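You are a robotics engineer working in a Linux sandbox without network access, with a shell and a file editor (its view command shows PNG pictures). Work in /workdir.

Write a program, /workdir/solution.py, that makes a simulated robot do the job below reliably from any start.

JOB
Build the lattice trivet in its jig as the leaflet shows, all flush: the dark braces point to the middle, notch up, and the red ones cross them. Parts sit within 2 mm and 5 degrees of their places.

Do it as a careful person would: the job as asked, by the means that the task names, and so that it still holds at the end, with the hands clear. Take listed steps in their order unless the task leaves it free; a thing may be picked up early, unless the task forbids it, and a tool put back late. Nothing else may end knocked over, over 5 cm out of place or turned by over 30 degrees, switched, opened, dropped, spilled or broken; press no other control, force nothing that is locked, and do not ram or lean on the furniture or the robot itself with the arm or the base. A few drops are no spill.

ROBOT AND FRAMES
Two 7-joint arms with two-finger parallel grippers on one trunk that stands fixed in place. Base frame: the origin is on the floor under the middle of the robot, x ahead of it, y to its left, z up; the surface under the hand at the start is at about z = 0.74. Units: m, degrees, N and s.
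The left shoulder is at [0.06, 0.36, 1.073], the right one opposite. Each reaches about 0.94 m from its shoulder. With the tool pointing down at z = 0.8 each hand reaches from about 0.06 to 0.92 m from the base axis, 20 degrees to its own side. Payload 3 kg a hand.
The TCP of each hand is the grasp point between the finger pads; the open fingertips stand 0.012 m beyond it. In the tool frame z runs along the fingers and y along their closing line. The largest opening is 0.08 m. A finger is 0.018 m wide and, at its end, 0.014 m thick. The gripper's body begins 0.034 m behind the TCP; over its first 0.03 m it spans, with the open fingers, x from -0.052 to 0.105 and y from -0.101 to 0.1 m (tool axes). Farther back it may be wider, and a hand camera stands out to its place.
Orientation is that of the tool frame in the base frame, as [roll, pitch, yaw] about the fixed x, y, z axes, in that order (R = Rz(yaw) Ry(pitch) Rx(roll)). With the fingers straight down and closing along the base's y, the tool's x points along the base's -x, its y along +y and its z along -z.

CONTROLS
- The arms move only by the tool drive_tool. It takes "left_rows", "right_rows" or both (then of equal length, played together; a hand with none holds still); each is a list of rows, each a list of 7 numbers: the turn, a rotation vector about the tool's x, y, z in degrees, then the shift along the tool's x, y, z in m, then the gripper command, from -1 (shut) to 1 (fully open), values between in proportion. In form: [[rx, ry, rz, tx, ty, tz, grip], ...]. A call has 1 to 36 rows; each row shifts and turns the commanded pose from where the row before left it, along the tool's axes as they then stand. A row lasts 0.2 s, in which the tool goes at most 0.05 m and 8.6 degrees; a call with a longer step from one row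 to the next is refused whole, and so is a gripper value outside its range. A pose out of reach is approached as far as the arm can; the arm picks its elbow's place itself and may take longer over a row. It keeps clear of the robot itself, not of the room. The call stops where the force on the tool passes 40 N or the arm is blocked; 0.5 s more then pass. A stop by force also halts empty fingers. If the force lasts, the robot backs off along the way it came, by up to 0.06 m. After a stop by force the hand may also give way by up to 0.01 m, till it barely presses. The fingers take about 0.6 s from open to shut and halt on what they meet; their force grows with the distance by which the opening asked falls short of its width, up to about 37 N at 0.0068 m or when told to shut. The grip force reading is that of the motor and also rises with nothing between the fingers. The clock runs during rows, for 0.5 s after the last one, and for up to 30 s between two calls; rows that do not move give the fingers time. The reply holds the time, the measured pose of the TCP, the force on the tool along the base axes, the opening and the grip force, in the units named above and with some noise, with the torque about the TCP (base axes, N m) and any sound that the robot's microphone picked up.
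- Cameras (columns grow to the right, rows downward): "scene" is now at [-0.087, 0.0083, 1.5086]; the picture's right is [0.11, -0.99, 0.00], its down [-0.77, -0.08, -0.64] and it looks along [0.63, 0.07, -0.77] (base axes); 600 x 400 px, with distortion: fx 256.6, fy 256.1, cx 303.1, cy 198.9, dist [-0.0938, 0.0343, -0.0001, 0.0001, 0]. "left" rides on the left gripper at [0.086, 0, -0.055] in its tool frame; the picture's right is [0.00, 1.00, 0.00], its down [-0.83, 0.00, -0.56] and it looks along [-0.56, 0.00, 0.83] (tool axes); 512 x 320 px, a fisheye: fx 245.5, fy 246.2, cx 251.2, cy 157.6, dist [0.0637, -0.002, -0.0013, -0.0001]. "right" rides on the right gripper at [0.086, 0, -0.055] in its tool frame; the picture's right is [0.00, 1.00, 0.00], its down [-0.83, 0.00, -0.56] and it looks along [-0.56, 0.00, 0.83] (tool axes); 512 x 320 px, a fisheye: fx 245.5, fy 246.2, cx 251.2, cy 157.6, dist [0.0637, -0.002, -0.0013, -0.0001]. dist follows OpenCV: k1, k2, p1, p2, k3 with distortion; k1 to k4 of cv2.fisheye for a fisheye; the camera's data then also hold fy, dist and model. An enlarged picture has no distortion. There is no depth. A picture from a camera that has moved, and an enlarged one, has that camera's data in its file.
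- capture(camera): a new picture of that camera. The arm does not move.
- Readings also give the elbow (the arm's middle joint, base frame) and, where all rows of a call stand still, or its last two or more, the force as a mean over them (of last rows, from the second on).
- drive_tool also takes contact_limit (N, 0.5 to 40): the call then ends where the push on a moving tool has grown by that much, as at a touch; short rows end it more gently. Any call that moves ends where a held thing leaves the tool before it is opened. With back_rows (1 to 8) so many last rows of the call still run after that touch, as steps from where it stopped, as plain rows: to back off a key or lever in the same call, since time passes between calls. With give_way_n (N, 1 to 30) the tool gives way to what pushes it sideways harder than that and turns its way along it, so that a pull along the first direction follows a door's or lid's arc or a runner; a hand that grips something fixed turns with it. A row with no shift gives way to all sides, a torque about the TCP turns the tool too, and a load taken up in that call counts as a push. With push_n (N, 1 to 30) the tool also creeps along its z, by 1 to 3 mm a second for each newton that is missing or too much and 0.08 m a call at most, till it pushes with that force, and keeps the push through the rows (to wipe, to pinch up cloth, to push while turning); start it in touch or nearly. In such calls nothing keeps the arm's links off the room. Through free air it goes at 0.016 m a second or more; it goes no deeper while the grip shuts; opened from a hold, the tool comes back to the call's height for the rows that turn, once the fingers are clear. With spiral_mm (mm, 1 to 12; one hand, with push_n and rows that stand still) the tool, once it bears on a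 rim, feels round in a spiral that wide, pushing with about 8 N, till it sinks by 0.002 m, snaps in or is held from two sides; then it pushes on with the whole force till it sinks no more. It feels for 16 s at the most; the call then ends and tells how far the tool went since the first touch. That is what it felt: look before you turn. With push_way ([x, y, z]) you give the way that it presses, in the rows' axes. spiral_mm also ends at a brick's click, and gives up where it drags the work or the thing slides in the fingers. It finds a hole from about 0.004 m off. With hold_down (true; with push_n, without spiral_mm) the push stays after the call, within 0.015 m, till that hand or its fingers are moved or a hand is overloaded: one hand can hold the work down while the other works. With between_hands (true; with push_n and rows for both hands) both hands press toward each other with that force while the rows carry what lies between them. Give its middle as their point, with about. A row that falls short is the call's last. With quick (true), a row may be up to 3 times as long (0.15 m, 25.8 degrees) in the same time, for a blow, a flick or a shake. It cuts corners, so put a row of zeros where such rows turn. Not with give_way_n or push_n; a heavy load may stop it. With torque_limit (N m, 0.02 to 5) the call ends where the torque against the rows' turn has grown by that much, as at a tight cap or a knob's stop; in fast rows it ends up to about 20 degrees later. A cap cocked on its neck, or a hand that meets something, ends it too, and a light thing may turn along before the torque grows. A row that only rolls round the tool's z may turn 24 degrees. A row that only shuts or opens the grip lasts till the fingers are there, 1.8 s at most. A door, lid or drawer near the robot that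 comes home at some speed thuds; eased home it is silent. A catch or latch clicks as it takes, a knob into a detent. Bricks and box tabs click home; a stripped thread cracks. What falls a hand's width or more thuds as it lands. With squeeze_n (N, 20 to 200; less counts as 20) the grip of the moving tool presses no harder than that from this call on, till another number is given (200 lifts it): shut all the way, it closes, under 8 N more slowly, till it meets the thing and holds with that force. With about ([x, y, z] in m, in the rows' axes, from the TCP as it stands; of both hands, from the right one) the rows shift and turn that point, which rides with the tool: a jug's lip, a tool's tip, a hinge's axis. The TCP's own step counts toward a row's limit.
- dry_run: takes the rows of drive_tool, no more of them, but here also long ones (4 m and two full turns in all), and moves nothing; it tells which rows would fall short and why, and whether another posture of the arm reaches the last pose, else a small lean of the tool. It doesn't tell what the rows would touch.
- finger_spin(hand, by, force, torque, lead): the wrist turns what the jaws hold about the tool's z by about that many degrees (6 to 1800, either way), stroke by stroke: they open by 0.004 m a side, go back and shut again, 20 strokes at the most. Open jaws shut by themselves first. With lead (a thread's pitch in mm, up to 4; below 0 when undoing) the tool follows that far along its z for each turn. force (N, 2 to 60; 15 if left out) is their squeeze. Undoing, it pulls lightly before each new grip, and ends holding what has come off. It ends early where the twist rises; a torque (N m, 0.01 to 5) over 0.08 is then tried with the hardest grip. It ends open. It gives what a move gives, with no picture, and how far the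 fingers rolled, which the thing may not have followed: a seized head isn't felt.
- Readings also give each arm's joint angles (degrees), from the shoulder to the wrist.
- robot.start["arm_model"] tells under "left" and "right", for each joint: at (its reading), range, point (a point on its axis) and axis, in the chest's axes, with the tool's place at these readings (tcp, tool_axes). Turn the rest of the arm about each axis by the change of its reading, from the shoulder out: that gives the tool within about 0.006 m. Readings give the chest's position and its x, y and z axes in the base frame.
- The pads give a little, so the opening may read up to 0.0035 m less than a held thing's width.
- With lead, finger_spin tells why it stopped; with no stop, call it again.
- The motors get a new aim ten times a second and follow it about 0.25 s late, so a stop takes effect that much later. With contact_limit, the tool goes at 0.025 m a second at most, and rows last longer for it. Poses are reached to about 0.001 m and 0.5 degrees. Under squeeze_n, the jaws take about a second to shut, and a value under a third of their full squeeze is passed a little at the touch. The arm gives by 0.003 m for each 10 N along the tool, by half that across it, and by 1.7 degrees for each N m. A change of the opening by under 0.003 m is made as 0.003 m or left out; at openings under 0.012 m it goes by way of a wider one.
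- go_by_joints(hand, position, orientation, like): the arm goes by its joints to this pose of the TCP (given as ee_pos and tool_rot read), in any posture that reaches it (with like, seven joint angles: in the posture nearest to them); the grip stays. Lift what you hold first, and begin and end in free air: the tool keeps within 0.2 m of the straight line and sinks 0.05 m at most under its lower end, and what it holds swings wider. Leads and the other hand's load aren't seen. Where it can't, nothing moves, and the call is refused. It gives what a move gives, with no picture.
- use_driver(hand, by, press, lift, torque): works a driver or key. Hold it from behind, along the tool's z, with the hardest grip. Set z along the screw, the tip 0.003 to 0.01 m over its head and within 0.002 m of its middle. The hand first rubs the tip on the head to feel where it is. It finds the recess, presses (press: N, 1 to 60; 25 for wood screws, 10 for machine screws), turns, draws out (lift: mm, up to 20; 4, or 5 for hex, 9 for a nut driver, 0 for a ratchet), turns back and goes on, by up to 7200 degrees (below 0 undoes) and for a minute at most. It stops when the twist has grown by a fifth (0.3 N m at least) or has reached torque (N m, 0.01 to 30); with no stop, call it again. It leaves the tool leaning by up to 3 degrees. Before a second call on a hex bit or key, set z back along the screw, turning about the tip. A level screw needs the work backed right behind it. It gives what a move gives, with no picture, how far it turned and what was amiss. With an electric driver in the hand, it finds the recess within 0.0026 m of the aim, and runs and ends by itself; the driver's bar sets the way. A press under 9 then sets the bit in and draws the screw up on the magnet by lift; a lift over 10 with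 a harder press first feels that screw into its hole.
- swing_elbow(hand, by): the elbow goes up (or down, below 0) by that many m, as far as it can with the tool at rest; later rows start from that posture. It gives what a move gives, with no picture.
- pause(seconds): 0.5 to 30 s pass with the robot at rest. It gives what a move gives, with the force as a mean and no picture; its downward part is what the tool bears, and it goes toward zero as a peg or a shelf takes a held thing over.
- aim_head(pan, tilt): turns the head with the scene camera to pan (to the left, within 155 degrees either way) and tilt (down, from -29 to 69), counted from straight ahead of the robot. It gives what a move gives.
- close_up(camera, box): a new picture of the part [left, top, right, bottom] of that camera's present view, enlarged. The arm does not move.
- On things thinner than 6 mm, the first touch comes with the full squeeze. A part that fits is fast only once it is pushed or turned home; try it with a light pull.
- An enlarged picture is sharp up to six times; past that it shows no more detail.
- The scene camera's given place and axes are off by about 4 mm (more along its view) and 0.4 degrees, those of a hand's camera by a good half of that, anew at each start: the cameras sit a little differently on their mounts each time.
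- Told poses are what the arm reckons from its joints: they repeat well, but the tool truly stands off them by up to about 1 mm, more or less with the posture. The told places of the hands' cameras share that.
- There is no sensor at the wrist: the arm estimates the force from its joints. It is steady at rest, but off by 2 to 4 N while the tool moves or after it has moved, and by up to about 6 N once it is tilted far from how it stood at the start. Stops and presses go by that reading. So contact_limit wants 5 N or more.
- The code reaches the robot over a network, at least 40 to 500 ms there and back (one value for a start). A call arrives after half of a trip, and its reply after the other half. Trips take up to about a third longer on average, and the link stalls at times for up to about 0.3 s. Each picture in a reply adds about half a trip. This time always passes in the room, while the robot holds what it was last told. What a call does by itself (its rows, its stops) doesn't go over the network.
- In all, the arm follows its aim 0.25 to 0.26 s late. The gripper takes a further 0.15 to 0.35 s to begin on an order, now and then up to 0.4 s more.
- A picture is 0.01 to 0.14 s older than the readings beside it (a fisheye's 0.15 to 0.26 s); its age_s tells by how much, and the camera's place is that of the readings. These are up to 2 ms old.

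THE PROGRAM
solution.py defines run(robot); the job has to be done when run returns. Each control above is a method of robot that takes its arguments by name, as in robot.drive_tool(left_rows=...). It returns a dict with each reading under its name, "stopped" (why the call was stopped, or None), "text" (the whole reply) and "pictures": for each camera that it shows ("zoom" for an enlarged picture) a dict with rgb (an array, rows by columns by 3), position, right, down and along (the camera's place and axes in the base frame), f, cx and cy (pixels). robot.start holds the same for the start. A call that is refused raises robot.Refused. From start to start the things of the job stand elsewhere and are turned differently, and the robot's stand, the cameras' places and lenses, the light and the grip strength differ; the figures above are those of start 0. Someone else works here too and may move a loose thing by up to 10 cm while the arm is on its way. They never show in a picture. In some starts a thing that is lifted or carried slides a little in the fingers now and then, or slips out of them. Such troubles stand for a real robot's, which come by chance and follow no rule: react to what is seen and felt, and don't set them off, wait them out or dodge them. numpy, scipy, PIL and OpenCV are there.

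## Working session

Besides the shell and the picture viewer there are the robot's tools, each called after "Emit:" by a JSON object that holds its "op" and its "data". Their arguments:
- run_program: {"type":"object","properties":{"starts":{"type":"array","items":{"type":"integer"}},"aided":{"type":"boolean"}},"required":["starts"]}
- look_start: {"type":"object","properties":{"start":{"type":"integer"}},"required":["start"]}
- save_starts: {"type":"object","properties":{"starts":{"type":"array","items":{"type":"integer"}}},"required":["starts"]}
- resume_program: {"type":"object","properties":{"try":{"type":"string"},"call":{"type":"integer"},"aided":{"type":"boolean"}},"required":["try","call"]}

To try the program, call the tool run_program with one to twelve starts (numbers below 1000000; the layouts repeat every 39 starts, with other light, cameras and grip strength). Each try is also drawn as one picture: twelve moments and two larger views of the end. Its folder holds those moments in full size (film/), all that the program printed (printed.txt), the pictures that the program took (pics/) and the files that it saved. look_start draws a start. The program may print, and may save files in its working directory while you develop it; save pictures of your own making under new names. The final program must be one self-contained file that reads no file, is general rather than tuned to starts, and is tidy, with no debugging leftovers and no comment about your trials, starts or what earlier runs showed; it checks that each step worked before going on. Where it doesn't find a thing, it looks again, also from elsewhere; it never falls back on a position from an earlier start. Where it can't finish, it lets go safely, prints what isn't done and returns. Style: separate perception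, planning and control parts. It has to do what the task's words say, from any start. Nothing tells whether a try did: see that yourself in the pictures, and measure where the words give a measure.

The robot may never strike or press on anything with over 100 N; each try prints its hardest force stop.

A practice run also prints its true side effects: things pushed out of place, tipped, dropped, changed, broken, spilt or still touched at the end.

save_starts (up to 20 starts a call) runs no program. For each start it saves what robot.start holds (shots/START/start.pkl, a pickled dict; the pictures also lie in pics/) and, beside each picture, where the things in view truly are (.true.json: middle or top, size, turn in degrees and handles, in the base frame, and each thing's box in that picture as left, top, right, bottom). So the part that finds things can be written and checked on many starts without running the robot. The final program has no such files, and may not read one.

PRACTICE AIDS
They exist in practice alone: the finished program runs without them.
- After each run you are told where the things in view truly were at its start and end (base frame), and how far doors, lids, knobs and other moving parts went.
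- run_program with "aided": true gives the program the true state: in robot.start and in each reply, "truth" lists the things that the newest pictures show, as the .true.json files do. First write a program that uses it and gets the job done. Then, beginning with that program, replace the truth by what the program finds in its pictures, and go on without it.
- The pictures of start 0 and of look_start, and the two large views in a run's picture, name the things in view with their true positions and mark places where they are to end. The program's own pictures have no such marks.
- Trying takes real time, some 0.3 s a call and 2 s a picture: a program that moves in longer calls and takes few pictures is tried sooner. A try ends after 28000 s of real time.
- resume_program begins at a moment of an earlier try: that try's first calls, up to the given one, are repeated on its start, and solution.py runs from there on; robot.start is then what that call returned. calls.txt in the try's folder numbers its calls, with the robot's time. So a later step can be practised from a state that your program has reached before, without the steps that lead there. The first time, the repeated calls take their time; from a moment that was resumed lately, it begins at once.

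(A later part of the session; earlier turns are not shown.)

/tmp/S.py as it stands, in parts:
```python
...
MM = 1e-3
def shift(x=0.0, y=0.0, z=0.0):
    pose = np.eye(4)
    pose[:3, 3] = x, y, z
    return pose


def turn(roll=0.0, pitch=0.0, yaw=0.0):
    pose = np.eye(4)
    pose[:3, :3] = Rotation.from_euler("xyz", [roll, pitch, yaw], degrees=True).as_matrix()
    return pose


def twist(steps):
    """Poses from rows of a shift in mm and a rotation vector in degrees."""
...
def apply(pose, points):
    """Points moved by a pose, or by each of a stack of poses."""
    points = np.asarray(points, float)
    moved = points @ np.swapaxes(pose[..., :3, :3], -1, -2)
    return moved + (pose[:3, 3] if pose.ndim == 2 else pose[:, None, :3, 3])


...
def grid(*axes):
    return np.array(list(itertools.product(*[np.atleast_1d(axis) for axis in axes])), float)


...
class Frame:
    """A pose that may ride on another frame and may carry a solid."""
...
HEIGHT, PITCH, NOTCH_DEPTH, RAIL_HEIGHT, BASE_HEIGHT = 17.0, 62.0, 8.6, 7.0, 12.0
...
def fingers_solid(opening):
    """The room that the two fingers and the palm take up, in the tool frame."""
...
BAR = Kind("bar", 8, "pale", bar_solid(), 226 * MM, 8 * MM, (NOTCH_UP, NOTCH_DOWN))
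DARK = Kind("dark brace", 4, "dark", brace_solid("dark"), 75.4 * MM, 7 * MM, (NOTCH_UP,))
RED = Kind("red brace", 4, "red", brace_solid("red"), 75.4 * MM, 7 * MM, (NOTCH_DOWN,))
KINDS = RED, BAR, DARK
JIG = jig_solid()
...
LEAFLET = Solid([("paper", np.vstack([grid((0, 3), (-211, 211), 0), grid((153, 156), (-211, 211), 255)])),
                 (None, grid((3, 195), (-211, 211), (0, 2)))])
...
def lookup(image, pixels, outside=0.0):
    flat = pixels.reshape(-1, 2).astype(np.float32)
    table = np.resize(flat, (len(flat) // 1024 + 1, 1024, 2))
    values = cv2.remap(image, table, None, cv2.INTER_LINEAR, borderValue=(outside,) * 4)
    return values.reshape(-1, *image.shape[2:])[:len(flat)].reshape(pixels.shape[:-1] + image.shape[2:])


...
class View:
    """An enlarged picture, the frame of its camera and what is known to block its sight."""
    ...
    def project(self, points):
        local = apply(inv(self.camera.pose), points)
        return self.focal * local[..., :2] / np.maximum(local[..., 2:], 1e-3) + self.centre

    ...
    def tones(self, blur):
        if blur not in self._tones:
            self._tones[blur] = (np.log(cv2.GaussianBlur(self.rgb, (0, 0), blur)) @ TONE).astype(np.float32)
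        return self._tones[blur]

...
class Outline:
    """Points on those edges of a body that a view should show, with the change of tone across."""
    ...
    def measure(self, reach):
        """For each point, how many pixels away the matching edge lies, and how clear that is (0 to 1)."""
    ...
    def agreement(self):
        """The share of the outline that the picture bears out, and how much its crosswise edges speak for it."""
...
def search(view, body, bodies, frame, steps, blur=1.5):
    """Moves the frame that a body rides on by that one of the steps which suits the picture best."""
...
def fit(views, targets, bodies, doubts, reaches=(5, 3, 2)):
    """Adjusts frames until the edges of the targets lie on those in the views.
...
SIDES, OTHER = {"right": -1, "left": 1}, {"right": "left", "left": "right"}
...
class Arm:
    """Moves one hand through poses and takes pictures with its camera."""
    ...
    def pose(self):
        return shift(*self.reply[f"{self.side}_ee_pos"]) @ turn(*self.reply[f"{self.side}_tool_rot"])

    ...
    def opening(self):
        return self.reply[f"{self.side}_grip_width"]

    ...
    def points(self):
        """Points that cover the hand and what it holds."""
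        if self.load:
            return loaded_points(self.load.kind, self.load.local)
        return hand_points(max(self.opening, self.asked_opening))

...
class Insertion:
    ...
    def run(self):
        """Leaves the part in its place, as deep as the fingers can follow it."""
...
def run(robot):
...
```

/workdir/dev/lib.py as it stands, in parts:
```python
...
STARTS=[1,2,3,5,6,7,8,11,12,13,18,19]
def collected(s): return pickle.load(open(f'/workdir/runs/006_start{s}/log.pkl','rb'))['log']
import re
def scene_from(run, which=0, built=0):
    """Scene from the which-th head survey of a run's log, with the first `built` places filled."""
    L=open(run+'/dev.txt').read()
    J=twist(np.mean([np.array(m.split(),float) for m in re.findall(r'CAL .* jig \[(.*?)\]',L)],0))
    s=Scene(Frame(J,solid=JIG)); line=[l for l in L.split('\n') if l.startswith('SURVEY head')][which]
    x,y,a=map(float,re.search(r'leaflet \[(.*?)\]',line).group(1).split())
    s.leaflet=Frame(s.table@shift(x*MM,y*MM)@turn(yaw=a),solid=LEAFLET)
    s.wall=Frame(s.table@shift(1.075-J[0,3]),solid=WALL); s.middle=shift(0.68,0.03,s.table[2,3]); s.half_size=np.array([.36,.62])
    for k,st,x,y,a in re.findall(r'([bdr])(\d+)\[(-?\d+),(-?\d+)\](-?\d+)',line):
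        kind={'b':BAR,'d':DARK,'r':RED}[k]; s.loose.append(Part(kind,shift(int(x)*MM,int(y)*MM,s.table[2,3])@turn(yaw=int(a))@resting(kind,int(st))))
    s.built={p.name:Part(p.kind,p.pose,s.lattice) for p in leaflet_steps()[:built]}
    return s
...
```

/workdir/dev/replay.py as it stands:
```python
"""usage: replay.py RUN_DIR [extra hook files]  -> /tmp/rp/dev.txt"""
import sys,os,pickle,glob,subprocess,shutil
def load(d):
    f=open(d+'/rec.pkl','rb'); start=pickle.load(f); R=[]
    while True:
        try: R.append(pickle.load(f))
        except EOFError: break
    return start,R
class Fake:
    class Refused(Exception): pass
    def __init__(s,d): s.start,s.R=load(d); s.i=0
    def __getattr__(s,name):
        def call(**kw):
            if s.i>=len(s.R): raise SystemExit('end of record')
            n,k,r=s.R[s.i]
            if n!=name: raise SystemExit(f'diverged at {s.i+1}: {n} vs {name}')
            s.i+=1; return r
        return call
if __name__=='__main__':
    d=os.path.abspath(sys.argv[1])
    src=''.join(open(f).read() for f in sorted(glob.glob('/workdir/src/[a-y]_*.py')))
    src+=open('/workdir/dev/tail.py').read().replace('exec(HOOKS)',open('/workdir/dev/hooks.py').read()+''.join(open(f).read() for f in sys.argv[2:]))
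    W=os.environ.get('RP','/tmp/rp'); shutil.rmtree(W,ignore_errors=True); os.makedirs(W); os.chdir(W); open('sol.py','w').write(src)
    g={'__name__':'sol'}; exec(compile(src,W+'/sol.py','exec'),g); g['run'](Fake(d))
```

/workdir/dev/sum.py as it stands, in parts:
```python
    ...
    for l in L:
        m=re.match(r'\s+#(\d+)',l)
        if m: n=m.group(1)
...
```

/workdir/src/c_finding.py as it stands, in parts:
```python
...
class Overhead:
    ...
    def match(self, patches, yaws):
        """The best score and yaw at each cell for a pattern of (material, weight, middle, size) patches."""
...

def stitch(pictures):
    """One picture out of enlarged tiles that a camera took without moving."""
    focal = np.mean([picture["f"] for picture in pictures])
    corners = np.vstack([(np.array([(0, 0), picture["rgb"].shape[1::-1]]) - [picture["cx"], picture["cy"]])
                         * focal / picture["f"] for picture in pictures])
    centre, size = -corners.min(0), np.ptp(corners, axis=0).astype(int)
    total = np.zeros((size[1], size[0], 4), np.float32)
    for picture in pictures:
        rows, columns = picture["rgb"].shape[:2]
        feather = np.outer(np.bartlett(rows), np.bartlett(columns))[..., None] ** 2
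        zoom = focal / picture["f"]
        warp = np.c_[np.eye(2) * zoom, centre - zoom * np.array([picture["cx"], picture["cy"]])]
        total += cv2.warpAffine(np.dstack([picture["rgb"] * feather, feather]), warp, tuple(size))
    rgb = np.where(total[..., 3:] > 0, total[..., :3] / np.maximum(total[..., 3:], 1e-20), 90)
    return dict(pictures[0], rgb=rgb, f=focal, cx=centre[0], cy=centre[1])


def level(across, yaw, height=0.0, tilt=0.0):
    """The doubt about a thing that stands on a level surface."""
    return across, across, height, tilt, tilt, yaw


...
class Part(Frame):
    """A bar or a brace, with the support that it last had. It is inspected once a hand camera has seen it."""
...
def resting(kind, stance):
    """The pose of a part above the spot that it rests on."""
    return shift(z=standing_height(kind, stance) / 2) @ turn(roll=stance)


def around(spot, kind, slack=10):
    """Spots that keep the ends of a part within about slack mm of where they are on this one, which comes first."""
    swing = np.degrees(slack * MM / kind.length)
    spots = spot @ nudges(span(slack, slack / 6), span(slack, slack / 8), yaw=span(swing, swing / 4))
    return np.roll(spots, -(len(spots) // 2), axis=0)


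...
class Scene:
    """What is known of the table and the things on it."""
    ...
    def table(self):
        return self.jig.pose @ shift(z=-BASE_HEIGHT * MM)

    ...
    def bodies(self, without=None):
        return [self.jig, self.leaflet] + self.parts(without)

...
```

View /tmp/m.png

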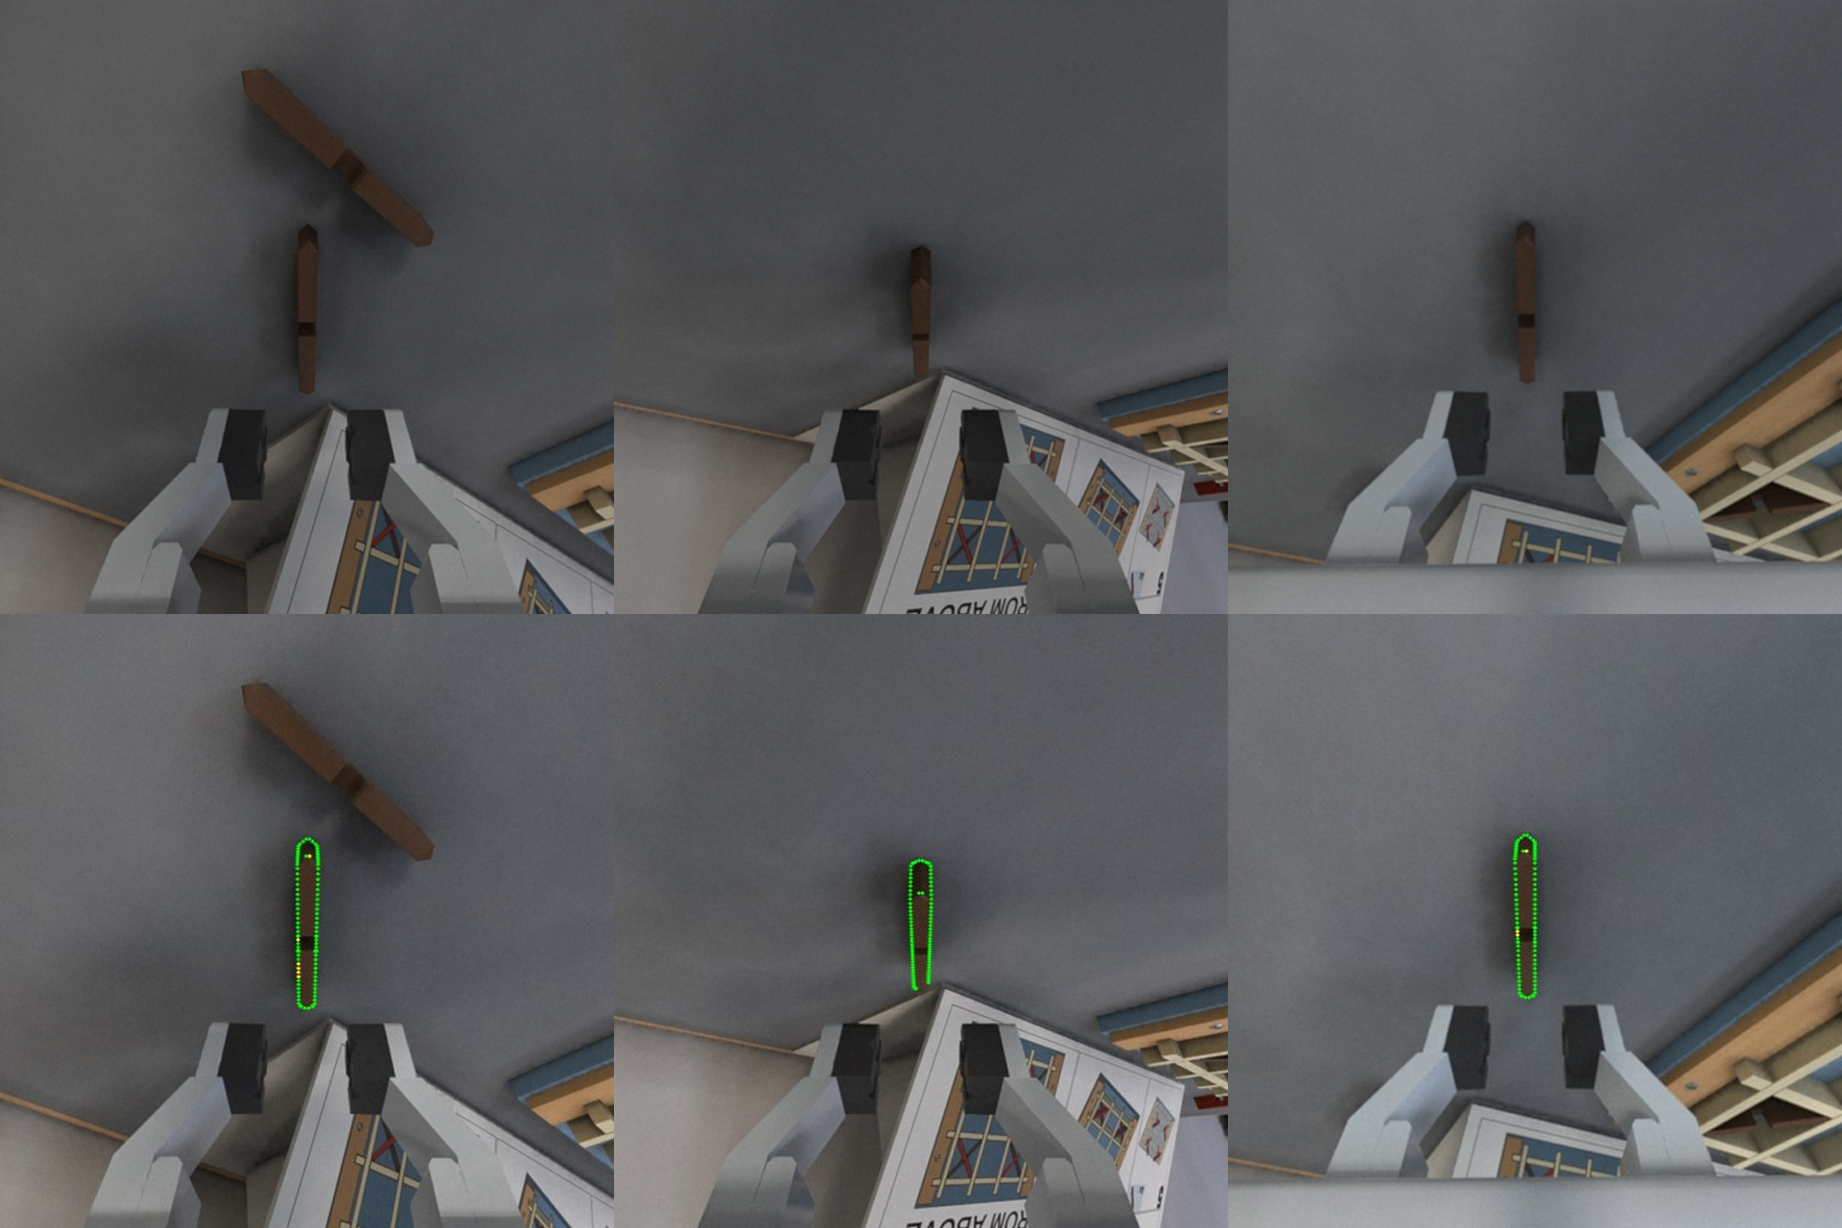

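```bash
cd /workdir; cat > dev/looks.py <<'E'
"""Rebuilds the inspect views of runs: yields (tag, scene, view, part as believed)."""
import sys; sys.path.insert(0,'/workdir/dev')
from lib import *
from replay import load
def looks(run):
    start,R=load(run); L=open(run+'/dev.txt').read(); s=scene_from(run); s.loose=[]
    class Rb: pass
    r=Rb(); r.start=start; mounts={}
    for side in SIDES:
        m=np.array(re.findall(r'CAL '+side+r' mount \[(.*?)\]',L)[-1].split(),float); mounts[side]=Arm(r,side).told_mount@twist(m)
    n=0
    for l in L.split('\n'):
        m=re.match(r'\s+#(\d+)',l)
        if m: n=int(m.group(1))
        if l.startswith('PLAN'): plan=l
        if l.startswith('  SETTLE'):
            m=re.search(r' ([bdr])(\d+)\[(-?\d+),(-?\d+)\](-?\d+)',plan)
            if not m: continue
            k,st,x,y,a=m.groups(); kind={'b':BAR,'d':DARK,'r':RED}[k]
            part=Part(kind,shift(int(x)*MM,int(y)*MM,s.table[2,3])@turn(yaw=int(a))@resting(kind,int(st)))
            side=R[n-1][1]['camera']; last=R[n-2][2]
            tool=Frame(shift(*last[side+'_ee_pos'])@turn(*last[side+'_tool_rot']))
            yield dict(tag=run.split('/')[-1][2:].replace('_start','/')+f'#{n}',pic=R[n-1][2]['pictures']['zoom'],tool=tool.local,mount=mounts[side],op=last[side+'_grip_width'],kind=kind.name,part=part.local,jig=s.jig.local,leaflet=s.leaflet.local,said=l.split(']')[1].split())
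def rebuild(d):
    s=Scene(Frame(d['jig'],solid=JIG)); s.leaflet=Frame(d['leaflet'],solid=LEAFLET); tool=Frame(d['tool'])
    return s,View(d['pic'],Frame(d['mount'],tool),[Frame(np.eye(4),tool,fingers_solid(d['op']))]),Part({k.name:k for k in KINDS}[d['kind']],d['part'])
if __name__=='__main__':
    D=[d for run in sorted(glob.glob('/workdir/runs/'+sys.argv[1]+'*')) for d in looks(run)]
    pickle.dump(D,open(f'/workdir/data/looks{sys.argv[1]}.pkl','wb')); print(len(D))
E
python3 dev/looks.py 020; python3 dev/looks.py 019
cat > /tmp/t.py <<'E'
import sys; sys.path.insert(0,'/workdir/dev')
from looks import *
D=pickle.load(open('/workdir/data/looks020.pkl','rb'))
for d in D:
    if d['kind']=='bar' or d['tag'].split('/')[1][:2] not in('13','16'): continue
    s,view,old=rebuild(d); kind=old.kind; spots=around(old.spot,kind); out=[]
    for stance in (0,180,90,270):
        foot=Frame(spots[0]); part=Part(kind,resting(kind,stance),foot); bodies=s.bodies()+[part]
        search(view,part,bodies,foot,inv(spots[0])@spots,2); fit([view],[part],bodies,{foot:level(2,2,height=.5)},reaches=(4,4,2))
        o=Outline(view,part,bodies); a,b=o.agreement(); out.append(f'{stance}: {a:.2f} {b/25:.2f}')
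        if stance==0:
            mid=np.abs(o.points[:,0])<.006; off,cl=o.measure(2); info=(mid.sum(),)
            top=apply(part.spot,grid(np.array([-12,0,12])*MM,0,HEIGHT*MM)); t=lookup(view.tones(1),view.project(top))[:,0]
    print(d['tag'],d['kind'][0],old.stance,d['said'],' | '.join(out),info,(t[1]-(t[0]+t[2])/2).round(2))
E
python3 /tmp/t.py
```

```text
246
41
0/13#308 d 0 ['0', '0.92'] 0: 0.92 0.42 | 180: 0.94 0.31 | 90: 0.35 -0.05 | 270: 0.35 -0.15 (np.int64(28),) -0.74
0/13#341 d 0 ['0', '0.9'] 0: 0.90 0.35 | 180: 0.93 0.31 | 90: 0.36 -0.01 | 270: 0.37 -0.12 (np.int64(24),) -0.7
0/13#374 d 0 ['180', '0.94'] 0: 0.89 0.34 | 180: 0.94 0.31 | 90: 0.37 -0.10 | 270: 0.36 0.01 (np.int64(28),) -0.62
0/13#376 d 0 ['0', '0.91'] 0: 0.91 0.35 | 180: 0.93 0.29 | 90: 0.37 0.03 | 270: 0.37 -0.12 (np.int64(24),) -0.78
0/13#399 d 180 ['180', '0.98'] 0: 0.94 0.31 | 180: 0.98 0.27 | 90: 0.39 0.01 | 270: 0.38 0.00 (np.int64(12),) -0.37
0/13#433 d 270 ['90', '0.93'] 0: 0.31 -0.05 | 180: 0.38 -0.02 | 90: 0.93 0.27 | 270: 0.77 0.09 (np.int64(11),) 0.59
0/13#439 d 90 ['90', '0.97'] 0: 0.35 0.03 | 180: 0.42 0.07 | 90: 0.97 0.32 | 270: 0.81 0.16 (np.int64(12),) 0.41
0/13#472 d 0 ['0', '0.96'] 0: 0.96 0.48 | 180: 0.96 0.31 | 90: 0.39 -0.07 | 270: 0.39 0.06 (np.int64(25),) -0.76
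0/13#509 r 180 ['180', '0.98'] 0: 0.88 0.27 | 180: 0.98 0.31 | 90: 0.37 -0.10 | 270: 0.35 -0.08 (np.int64(22),) 0.02
0/13#533 r 180 ['180', '0.97'] 0: 0.84 0.24 | 180: 0.97 0.31 | 90: 0.38 -0.07 | 270: 0.33 -0.07 (np.int64(25),) -0.02
0/13#565 r 180 ['180', '0.97'] 0: 0.87 0.27 | 180: 0.97 0.31 | 90: 0.36 -0.10 | 270: 0.37 -0.08 (np.int64(22),) -0.0
0/13#589 r 180 ['180', '0.95'] 0: 0.84 0.24 | 180: 0.95 0.28 | 90: 0.36 -0.08 | 270: 0.37 -0.11 (np.int64(22),) 0.04
0/16#284 d 0 ['0', '0.81'] 0: 0.81 0.34 | 180: 0.86 0.30 | 90: 0.38 -0.08 | 270: 0.37 0.01 (np.int64(25),) -0.69
0/16#309 d 0 ['0', '0.9'] 0: 0.90 0.34 | 180: 0.90 0.25 | 90: 0.34 -0.07 | 270: 0.32 -0.06 (np.int64(25),) -1.1
0/16#335 d 0 ['0', '0.96'] 0: 0.96 0.47 | 180: 0.95 0.35 | 90: 0.37 -0.02 | 270: 0.38 -0.02 (np.int64(12),) -0.96
0/16#348 d 0 ['180', '0.96'] 0: 0.91 0.27 | 180: 0.96 0.31 | 90: 0.37 0.00 | 270: 0.34 -0.14 (np.int64(22),) -0.65
0/16#350 d 0 ['0', '0.96'] 0: 0.96 0.40 | 180: 0.96 0.28 | 90: 0.36 -0.05 | 270: 0.37 -0.05 (np.int64(16),) -0.36
0/16#363 d 0 ['0', '0.92'] 0: 0.92 0.31 | 180: 0.93 0.24 | 90: 0.32 -0.09 | 270: 0.32 -0.07 (np.int64(22),) -1.02
0/16#387 d 180 ['180', '0.98'] 0: 0.94 0.40 | 180: 0.97 0.36 | 90: 0.42 0.00 | 270: 0.40 0.00 (np.int64(12),) -0.47
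0/16#423 d 270 ['90', '0.91'] 0: 0.31 -0.06 | 180: 0.34 -0.03 | 90: 0.91 0.26 | 270: 0.75 0.08 (np.int64(12),) 0.41
0/16#429 d 90 ['90', '0.96'] 0: 0.32 -0.05 | 180: 0.38 -0.01 | 90: 0.96 0.32 | 270: 0.80 0.14 (np.int64(10),) 0.02
0/16#463 d 0 ['0', '0.96'] 0: 0.96 0.39 | 180: 0.97 0.32 | 90: 0.37 -0.01 | 270: 0.34 -0.16 (np.int64(24),) -0.69
0/16#492 r 180 ['180', '0.96'] 0: 0.85 0.21 | 180: 0.96 0.26 | 90: 0.40 -0.10 | 270: 0.32 -0.11 (np.int64(25),) -0.0
0/16#514 r 180 ['180', '0.98'] 0: 0.87 0.27 | 180: 0.98 0.32 | 90: 0.37 -0.12 | 270: 0.33 -0.11 (np.int64(24),) 0.03
0/16#550 r 180 ['180', '0.96'] 0: 0.86 0.24 | 180: 0.97 0.29 | 90: 0.40 -0.10 | 270: 0.34 -0.11 (np.int64(24),) 0.05
0/16#583 r 180 ['180', '0.98'] 0: 0.88 0.28 | 180: 0.98 0.32 | 90: 0.38 -0.13 | 270: 0.32 -0.11 (np.int64(24),) -0.05
```

```bash
cd /workdir && ls && wc -l src/*.py && ls dev && cat src/a_geometry.py
```

```text
data
dev
pics
runs
shots
solution.py
src
src_018
src_019
start0
  171 src/a_geometry.py
  198 src/b_vision.py
  349 src/c_finding.py
  368 src/d_planning.py
  190 src/e_control.py
  492 src/f_builder.py
 1768 total
aims.py
collect.py
eng0.py
explore_base.py
hooks.py
layout1.pkl
layout11.pkl
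layout12.pkl
layout13.pkl
layout18.pkl
layout19.pkl
layout2.pkl
layout3.pkl
layout5.pkl
layout6.pkl
layout7.pkl
layout8.pkl
lib.py
looks.py
make.py
meas.py
mont.py
pics.py
plansim.py
replay.py
show.sh
sub.py
sum.py
tail.py
"""Builds the lattice trivet in its jig.

Perception fits models of the jig and the parts to edges in the pictures. Planning picks a hand
and a grip that reach both a part and its place. Control carries the part there, lines it up in
the hand camera, seats it and checks it. Lengths are in m and angles in degrees; poses are 4 x 4.
"""
import contextlib
import itertools
from collections import namedtuple

import cv2
import numpy as np
from numpy.linalg import inv, norm
from scipy import ndimage
from scipy.spatial import ConvexHull
from scipy.spatial.transform import Rotation

# ------------------------------------------------------------------------------------------------
# Geometry and models
# ------------------------------------------------------------------------------------------------

MM = 1e-3


def shift(x=0.0, y=0.0, z=0.0):
    pose = np.eye(4)
    pose[:3, 3] = x, y, z
    return pose


def turn(roll=0.0, pitch=0.0, yaw=0.0):
    pose = np.eye(4)
    pose[:3, :3] = Rotation.from_euler("xyz", [roll, pitch, yaw], degrees=True).as_matrix()
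    return pose


def twist(steps):
    """Poses from rows of a shift in mm and a rotation vector in degrees."""
    steps = np.asarray(steps, float)
    poses = np.tile(np.eye(4), steps.shape[:-1] + (1, 1))
    poses[..., :3, 3] = steps[..., :3] * MM
    poses[..., :3, :3] = Rotation.from_rotvec(steps[..., 3:], degrees=True).as_matrix()
    return poses


def untwist(pose):
    return np.r_[pose[:3, 3] / MM, Rotation.from_matrix(pose[:3, :3]).as_rotvec(degrees=True)]


def apply(pose, points):
    """Points moved by a pose, or by each of a stack of poses."""
    points = np.asarray(points, float)
    moved = points @ np.swapaxes(pose[..., :3, :3], -1, -2)
    return moved + (pose[:3, 3] if pose.ndim == 2 else pose[:, None, :3, 3])


def heading(pose):
    return np.degrees(np.arctan2(pose[1, 0], pose[0, 0]))


def grid(*axes):
    return np.array(list(itertools.product(*[np.atleast_1d(axis) for axis in axes])), float)


def span(half, step):
    return np.arange(-round(half / step), round(half / step) + 1) * step


def nudges(x=0, y=0, z=0, roll=0, pitch=0, yaw=0):
    """The poses for every combination of these shifts (mm) and turns."""
    return twist(grid(x, y, z, roll, pitch, yaw))


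class Solid:
    """A shape made of convex pieces, each a material and its corners in mm."""

    def __init__(self, pieces):
        self.materials = [material for material, _ in pieces]
        self.corners = [np.array(corners) * MM for _, corners in pieces]
        hulls = [ConvexHull(corners) for corners in self.corners]
        planes = [np.unique(hull.equations.round(7), axis=0) for hull in hulls]
        most = max(map(len, planes))
        self.planes = np.array([np.resize(piece, (most, 4)) for piece in planes])
        # A face that other pieces of its material stand over, as in a notch, gets half the light.
        alike = [np.vstack([corners for material, corners in pieces if material == own]) for own in self.materials]
        self.light = np.array([1 - 0.5 * (corners * MM @ piece[:, :3].T + piece[:, 3] > MM).any(0)
                               for corners, piece in zip(alike, self.planes)])
        self.edges = np.array([
            hull.points[np.delete(hull.simplices[face], corner)]
            for hull in hulls for (face, corner), other in np.ndenumerate(hull.neighbors)
            if face < other and hull.equations[face, :3] @ hull.equations[other, :3] < 0.999])
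        self.low, self.high = self.edges.min((0, 1)), self.edges.max((0, 1))

    def distance(self, points):
        """How far the points lie outside the shape; never more than the true distance."""
        sides = np.einsum("...k,pqk->...pq", points, self.planes[..., :3]) + self.planes[..., 3]
        return sides.max(-1).min(-1)


class Frame:
    """A pose that may ride on another frame and may carry a solid."""

    def __init__(self, local, parent=None, solid=None):
        self.local, self.parent, self.solid = local, parent, solid

    @property
    def pose(self):
        return self.local if self.parent is None else self.parent.pose @ self.local

    def rides_on(self, other):
        return self is other or (self.parent is not None and self.parent.rides_on(other))


# Sizes in mm. A part has its origin in its middle, x along its length and z toward its notches.
HEIGHT, PITCH, NOTCH_DEPTH, RAIL_HEIGHT, BASE_HEIGHT = 17.0, 62.0, 8.6, 7.0, 12.0
LINES = np.array([-1.5, -0.5, 0.5, 1.5]) * PITCH
FINGERTIP = 12.2
TABLE_HEIGHT = 0.74


def notch_wall(x, side, half_width):
    """Corners of a notch's chamfered wall at x, with the wood on the given side of it."""
    top, sides = HEIGHT / 2, (-half_width, half_width)
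    return np.vstack([grid(x, sides, (top - NOTCH_DEPTH, top - 1.6)), grid(x + side, sides, top)])


def bar_solid():
    top, bed, sides = HEIGHT / 2, HEIGHT / 2 - NOTCH_DEPTH, (-4, 4)
    starts = [grid(-113, sides, (bed, top))] + [notch_wall(x + 4.2, 1, 4) for x in LINES]
    ends = [notch_wall(x - 4.2, -1, 4) for x in LINES] + [grid(113, sides, (bed, top))]
    teeth = [np.vstack(tooth) for tooth in zip(starts, ends)]
    return Solid([("pale", piece) for piece in [grid((-113, 113), sides, (-top, bed))] + teeth])


def brace_solid(material):
    top, bed, sides = HEIGHT / 2, HEIGHT / 2 - NOTCH_DEPTH, (-3.5, 3.5)
    half = np.vstack([notch_wall(3.7, 1, 3.5), grid(3.7, sides, -top), grid(34.2, sides, (-top, top)),
                      grid(36.4, 0, (-top, top)), grid(37.7, 0, (1.4 - top, top - 1.4))])
    pieces = [half, half * [-1, 1, 1], grid((-3.7, 3.7), sides, (-top, bed))]
    return Solid([(material, piece) for piece in pieces])


def jig_solid():
    """The jig has its origin in the middle of its floor and its rails along x."""
    pieces = [("blue", grid((-124, 124), (-132, 132), (-BASE_HEIGHT, 0)))]
    teeth = zip(np.r_[-120, LINES + 4.6], np.r_[LINES - 4.6, 120])
    rail = [grid(tooth, (102, 113.6), (0, RAIL_HEIGHT)) for tooth in teeth]
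    rail.append(grid((-120, 120), (113.6, 130), (0, RAIL_HEIGHT)))
    return Solid(pieces + [("rail", piece * [1, side, 1]) for piece in rail for side in (1, -1)])


def fingers_solid(opening):
    """The room that the two fingers and the palm take up, in the tool frame."""
    y = opening / MM / 2
    pad = grid((-10.5, 10.5), (y, y + 16), (-11, FINGERTIP + 1))
    stem = np.vstack([grid((-11, 11), (y, y + 17), -9), grid((-13, 13), (y, y + 28), -40)])
    palm = grid((-22, 22), (-100, 100), (-70, -33))
    return Solid([(None, palm)] + [(None, piece * [1, side, 1]) for piece in (pad, stem) for side in (1, -1)])


NOTCH_UP, NOTCH_DOWN = 0, 180
Kind = namedtuple("Kind", "name count colour solid length width stances")
BAR = Kind("bar", 8, "pale", bar_solid(), 226 * MM, 8 * MM, (NOTCH_UP, NOTCH_DOWN))
DARK = Kind("dark brace", 4, "dark", brace_solid("dark"), 75.4 * MM, 7 * MM, (NOTCH_UP,))
RED = Kind("red brace", 4, "red", brace_solid("red"), 75.4 * MM, 7 * MM, (NOTCH_DOWN,))
KINDS = RED, BAR, DARK
JIG = jig_solid()
# The leaflet is a board that leans back over a flat foot; its origin is the middle of its lower edge.
LEAFLET = Solid([("paper", np.vstack([grid((0, 3), (-211, 211), 0), grid((153, 156), (-211, 211), 255)])),
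                 (None, grid((3, 195), (-211, 211), (0, 2)))])
WALL = Solid([(None, grid((0, 100), (-1000, 1000), (0, 1000)))])
```

```bash
cd /workdir && cat src/b_vision.py
```

```text
# ------------------------------------------------------------------------------------------------
# Perception: fitting models to the edges in pictures
# ------------------------------------------------------------------------------------------------

# Colours are compared as tones: log brightness and two weighted log colour ratios.
TONE = np.array([[1 / 3, 1 / 3, 1 / 3], [2.0, -2.0, 0.0], [1.0, 1.0, -2.0]]).T
BLACK_LEVEL = 8.0
COLOURS = {"table": (85, 85, 87), "pale": (165, 150, 115), "rail": (165, 120, 80), "blue": (80, 105, 130),
           "dark": (72, 46, 34), "red": (130, 42, 42), "paper": (195, 193, 195), None: (np.nan,) * 3}
TONES = {name: np.log(np.add(rgb, BLACK_LEVEL) / np.add(COLOURS["table"], BLACK_LEVEL)) @ TONE
         for name, rgb in COLOURS.items()}
SIDE_SHADE = -0.6


def lookup(image, pixels, outside=0.0):
    flat = pixels.reshape(-1, 2).astype(np.float32)
    table = np.resize(flat, (len(flat) // 1024 + 1, 1024, 2))
    values = cv2.remap(image, table, None, cv2.INTER_LINEAR, borderValue=(outside,) * 4)
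    return values.reshape(-1, *image.shape[2:])[:len(flat)].reshape(pixels.shape[:-1] + image.shape[2:])


def camera_pose(picture):
    pose = shift(*picture["position"])
    axes = np.array([picture["right"], picture["down"], picture["along"]]).T
    pose[:3, :3] = Rotation.from_matrix(axes).as_matrix()
    return pose


class View:
    """An enlarged picture, the frame of its camera and what is known to block its sight."""

    def __init__(self, picture, camera, blockers=()):
        self.rgb = picture["rgb"].astype(np.float32) + BLACK_LEVEL
        self.focal, self.centre = picture["f"], np.array([picture["cx"], picture["cy"]])
        self.camera, self.blockers = camera, list(blockers)
        self._tones = {}

    def project(self, points):
        local = apply(inv(self.camera.pose), points)
        return self.focal * local[..., :2] / np.maximum(local[..., 2:], 1e-3) + self.centre

    def shows(self, pixels, margin=0):
        size = np.array(self.rgb.shape[1::-1])
        return ((pixels >= margin) & (pixels <= size - 1 - margin)).all(-1)

    def covers(self, part, others=()):
        """The share of a part's length that lies in the picture, and not in line with a blocker or the others."""
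        pixels = self.project(apply(part.pose, part.spine))
        return np.mean(self.shows(pixels, 4) & np.isinf(self.render(pixels, list(others))[0]))

    def tones(self, blur):
        if blur not in self._tones:
            self._tones[blur] = (np.log(cv2.GaussianBlur(self.rgb, (0, 0), blur)) @ TONE).astype(np.float32)
        return self._tones[blur]

    def render(self, pixels, bodies):
        """The depth and the tone that the bodies, on a grey table, would have at these pixels."""
        depth, tone = np.full(len(pixels), np.inf), np.zeros((len(pixels), 3))
        rays = np.c_[(pixels - self.centre) / self.focal, np.ones(len(pixels))]
        for body in bodies + self.blockers:
            solid, seen_from = body.solid, inv(body.pose) @ self.camera.pose
            origin, ways = seen_from[:3, 3], rays @ seen_from[:3, :3].T + 1e-12
            walls = (np.array([solid.low, solid.high])[:, None] - origin) / ways
            near = np.flatnonzero(walls.min(0).max(1) <= walls.max(0).min(1))
            slope = np.einsum("nk,pqk->npq", ways[near], solid.planes[..., :3])
            reach = -(solid.planes[..., :3] @ origin + solid.planes[..., 3]) / slope
            entries = np.where(slope < 0, reach, -np.inf)
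            entry, leave = entries.max(2), np.where(slope > 0, reach, np.inf).min(2)
            entry[(entry > leave) | (entry < 0)] = np.inf
            hit = np.flatnonzero(entry.min(1) < depth[near])
            piece = entry[hit].argmin(1)
            face = piece, entries[hit, piece].argmax(1)
            upward = solid.planes[face][:, :3] @ body.pose[2, :3] * solid.light[face]
            depth[near[hit]] = entry[hit, piece]
            tone[near[hit]] = np.array([TONES[material] for material in solid.materials])[piece]
            tone[near[hit], 0] += SIDE_SHADE * (1 - np.maximum(upward, 0))
        return depth, tone


class Outline:
    """Points on those edges of a body that a view should show, with the change of tone across."""

    def __init__(self, view, body, bodies, spacing=5):
        self.view, self.body = view, body
        edges = body.solid.edges
        ahead = apply(inv(view.camera.pose) @ body.pose, edges)[..., 2]
        size = norm(edges[:, 1] - edges[:, 0], axis=1) * view.focal / np.maximum(ahead.mean(1), 0.05)
        counts = np.ceil(size / spacing).astype(int)
        edge = np.repeat(np.arange(len(edges)), counts)
        share = np.concatenate([(np.arange(count) + 0.5) / count for count in counts])
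        along = edges[edge, 1] - edges[edge, 0]
        points = edges[edge, 0] + share[:, None] * along
        pixels = view.project(apply(body.pose, points))
        tangent = view.project(apply(body.pose, points + along * 1e-3)) - pixels
        across = tangent[:, ::-1] * [1, -1] / (norm(tangent, axis=1, keepdims=True) + 1e-12)
        inside = np.flatnonzero(view.shows(pixels, 6) & (norm(tangent, axis=1) > 3e-3))
        probes = pixels[inside] + np.multiply.outer([-2.5, -0.5, 0.5, 2.5], across[inside])
        depth, tone = view.render(probes.reshape(-1, 2), bodies)
        depth, tone = depth.reshape(4, -1), tone.reshape(4, -1, 3)
        own_depth = apply(inv(view.camera.pose) @ body.pose, points[inside])[:, 2]
        change, steps = tone[3] - tone[0], np.diff(tone, axis=0)
        # A narrow face beside an edge blurs it: such an edge shows that the body is there, but not just where.
        sharp = norm(steps[::2], axis=2).max(0) < 0.2
        blunt = (norm(steps[::2, :, 1:], axis=2).max(0) < 0.05) & (norm(change[:, 1:], axis=1) > 0.3)
        clear = (depth[1:3].min(0) > own_depth * (1 - 3 / view.focal)) & (norm(change, axis=1) > 0.3) & (sharp | blunt)
        keep = inside[clear]
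        self.points, self.across, self.sharp = points[keep], across[keep], sharp[clear]
        self.change = change[clear] / norm(change[clear], axis=1, keepdims=True)
        # Points on one edge share their errors, so a long edge counts less than its length.
        self.weight = 1 / np.sqrt(1 + np.bincount(edge[keep], minlength=len(edges))[edge[keep]] / 3)

    def pixels(self):
        return self.view.project(apply(self.body.pose, self.points))

    def measure(self, reach):
        """For each point, how many pixels away the matching edge lies, and how clear that is (0 to 1)."""
        offsets = span(reach + 3.5, 0.5)
        line = self.pixels()[:, None] + offsets[:, None] * self.across[:, None]
        along = (self.across[:, ::-1] * [1, -1])[:, None]
        # The power undoes most of the camera's gamma, which would shift each edge toward its dark side.
        light = sum(lookup(self.view.rgb, line + k * along, 90.0) ** 1.5 for k in (-1.5, 0, 1.5))
        slope = ndimage.gaussian_filter1d(light, 2.0, axis=1, order=1) * 2 / 1.5
        slope /= ndimage.uniform_filter1d(light, 41, axis=1, mode="nearest")
        match = np.einsum("nok,nk->no", slope @ TONE, self.change)
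        before, middle, after = match[:, 5:-7], match[:, 6:-6], match[:, 7:-5]
        clarity = np.clip((middle - 0.015) / 0.05, 0, 1) * (middle >= before) * (middle > after)
        nearness = np.exp(-0.5 * (offsets[6:-6] / reach) ** 2)
        best = np.arange(len(match)), (clarity * np.sqrt(np.abs(middle)) * nearness).argmax(1)
        bend = np.minimum(before[best] - 2 * middle[best] + after[best], -1e-9)
        fraction = np.clip(0.5 * (before[best] - after[best]) / bend, -1, 1)
        return offsets[6:-6][best[1]] + 0.5 * fraction, clarity[best]

    def agreement(self):
        """The share of the outline that the picture bears out, and how much its crosswise edges speak for it."""
        if len(self.points) < 6:
            return 0.0, 0.0
        offset, clarity = self.measure(2.0)
        borne_out = np.minimum(2 * clarity, 1) * np.exp(-(offset / np.where(self.sharp, 1.3, 3)) ** 2)
        lengthwise = self.view.project(apply(self.body.pose, self.points + [MM, 0, 0])) - self.pixels()
        crosswise = np.abs((lengthwise * self.across).sum(1)) > 0.6 * norm(lengthwise, axis=1)
        return np.average(borne_out, weights=self.weight), (borne_out - 0.25) @ (self.weight * crosswise)

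    def slopes(self, frame):
        """How many pixels each point moves across its edge for each mm and degree of a frame."""
        view = self.view
        sign = int(self.body.rides_on(frame)) - int(view.camera.rides_on(frame))
        to_camera = inv(view.camera.pose) @ frame.pose
        local = apply(inv(frame.pose) @ self.body.pose, self.points)
        seen = apply(to_camera, local)
        way = np.c_[self.across, -(self.across * seen[:, :2]).sum(1) / seen[:, 2]] * view.focal / seen[:, 2:]
        way = way @ to_camera[:3, :3]
        return sign * np.c_[way * MM, np.radians(np.cross(local, way))]


def search(view, body, bodies, frame, steps, blur=1.5):
    """Moves the frame that a body rides on by that one of the steps which suits the picture best."""
    outline = Outline(view, body, bodies, spacing=8)
    if len(outline.points) < 6:
        return
    tones = view.tones(blur)
    pixels = view.project(apply(frame.pose @ steps @ inv(frame.pose) @ body.pose, outline.points))
    rise = lookup(tones, pixels + blur * outline.across) - lookup(tones, pixels - blur * outline.across)
    match = np.einsum("snk,nk->sn", rise, outline.change) * view.shows(pixels, 2 * blur)
    frame.local = frame.local @ steps[(np.tanh(match / 0.3) @ outline.weight).argmax()]


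def fit(views, targets, bodies, doubts, reaches=(5, 3, 2)):
    """Adjusts frames until the edges of the targets lie on those in the views.

    doubts gives, for each frame that may move, how far it may be off: three lengths in mm and three
    angles. A tuple of frames moves as one. Edges are sought within each of the reaches (pixels) in turn.
    """
    groups = [key if isinstance(key, tuple) else (key,) for key in doubts]
    starts = {frame: frame.local for group in groups for frame in group}
    scale = np.concatenate([np.asarray(doubt, float) for doubt in doubts.values()])
    state = np.zeros(len(scale))
    for reach in reaches:
        outlines = [Outline(view, target, bodies) for view in views for target in targets]
        outlines = [outline for outline in outlines if len(outline.points)]
        if not outlines:
            return
        offset, clarity = np.hstack([outline.measure(reach) for outline in outlines])
        slopes = np.block([[sum(map(outline.slopes, group)) for group in groups] for outline in outlines]) * scale
        weight = clarity * np.concatenate([outline.weight * (outline.sharp + 0.02) for outline in outlines]) / 0.5 ** 2
        step = np.zeros(len(scale))
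        for width in np.geomspace(2 * reach, reach / 2, 8):
            weighted = slopes.T * weight / (1 + ((offset - slopes @ step) / width) ** 2) ** 2
            step = np.linalg.solve(weighted @ slopes + np.eye(len(scale)), weighted @ offset - state)
        state += step
        for group, change in zip(groups, (state * scale).reshape(-1, 6)):
            for frame in group:
                frame.local = starts[frame] @ twist(change)


def support(view, body, bodies):
    return Outline(view, body, bodies).agreement()[0]
```

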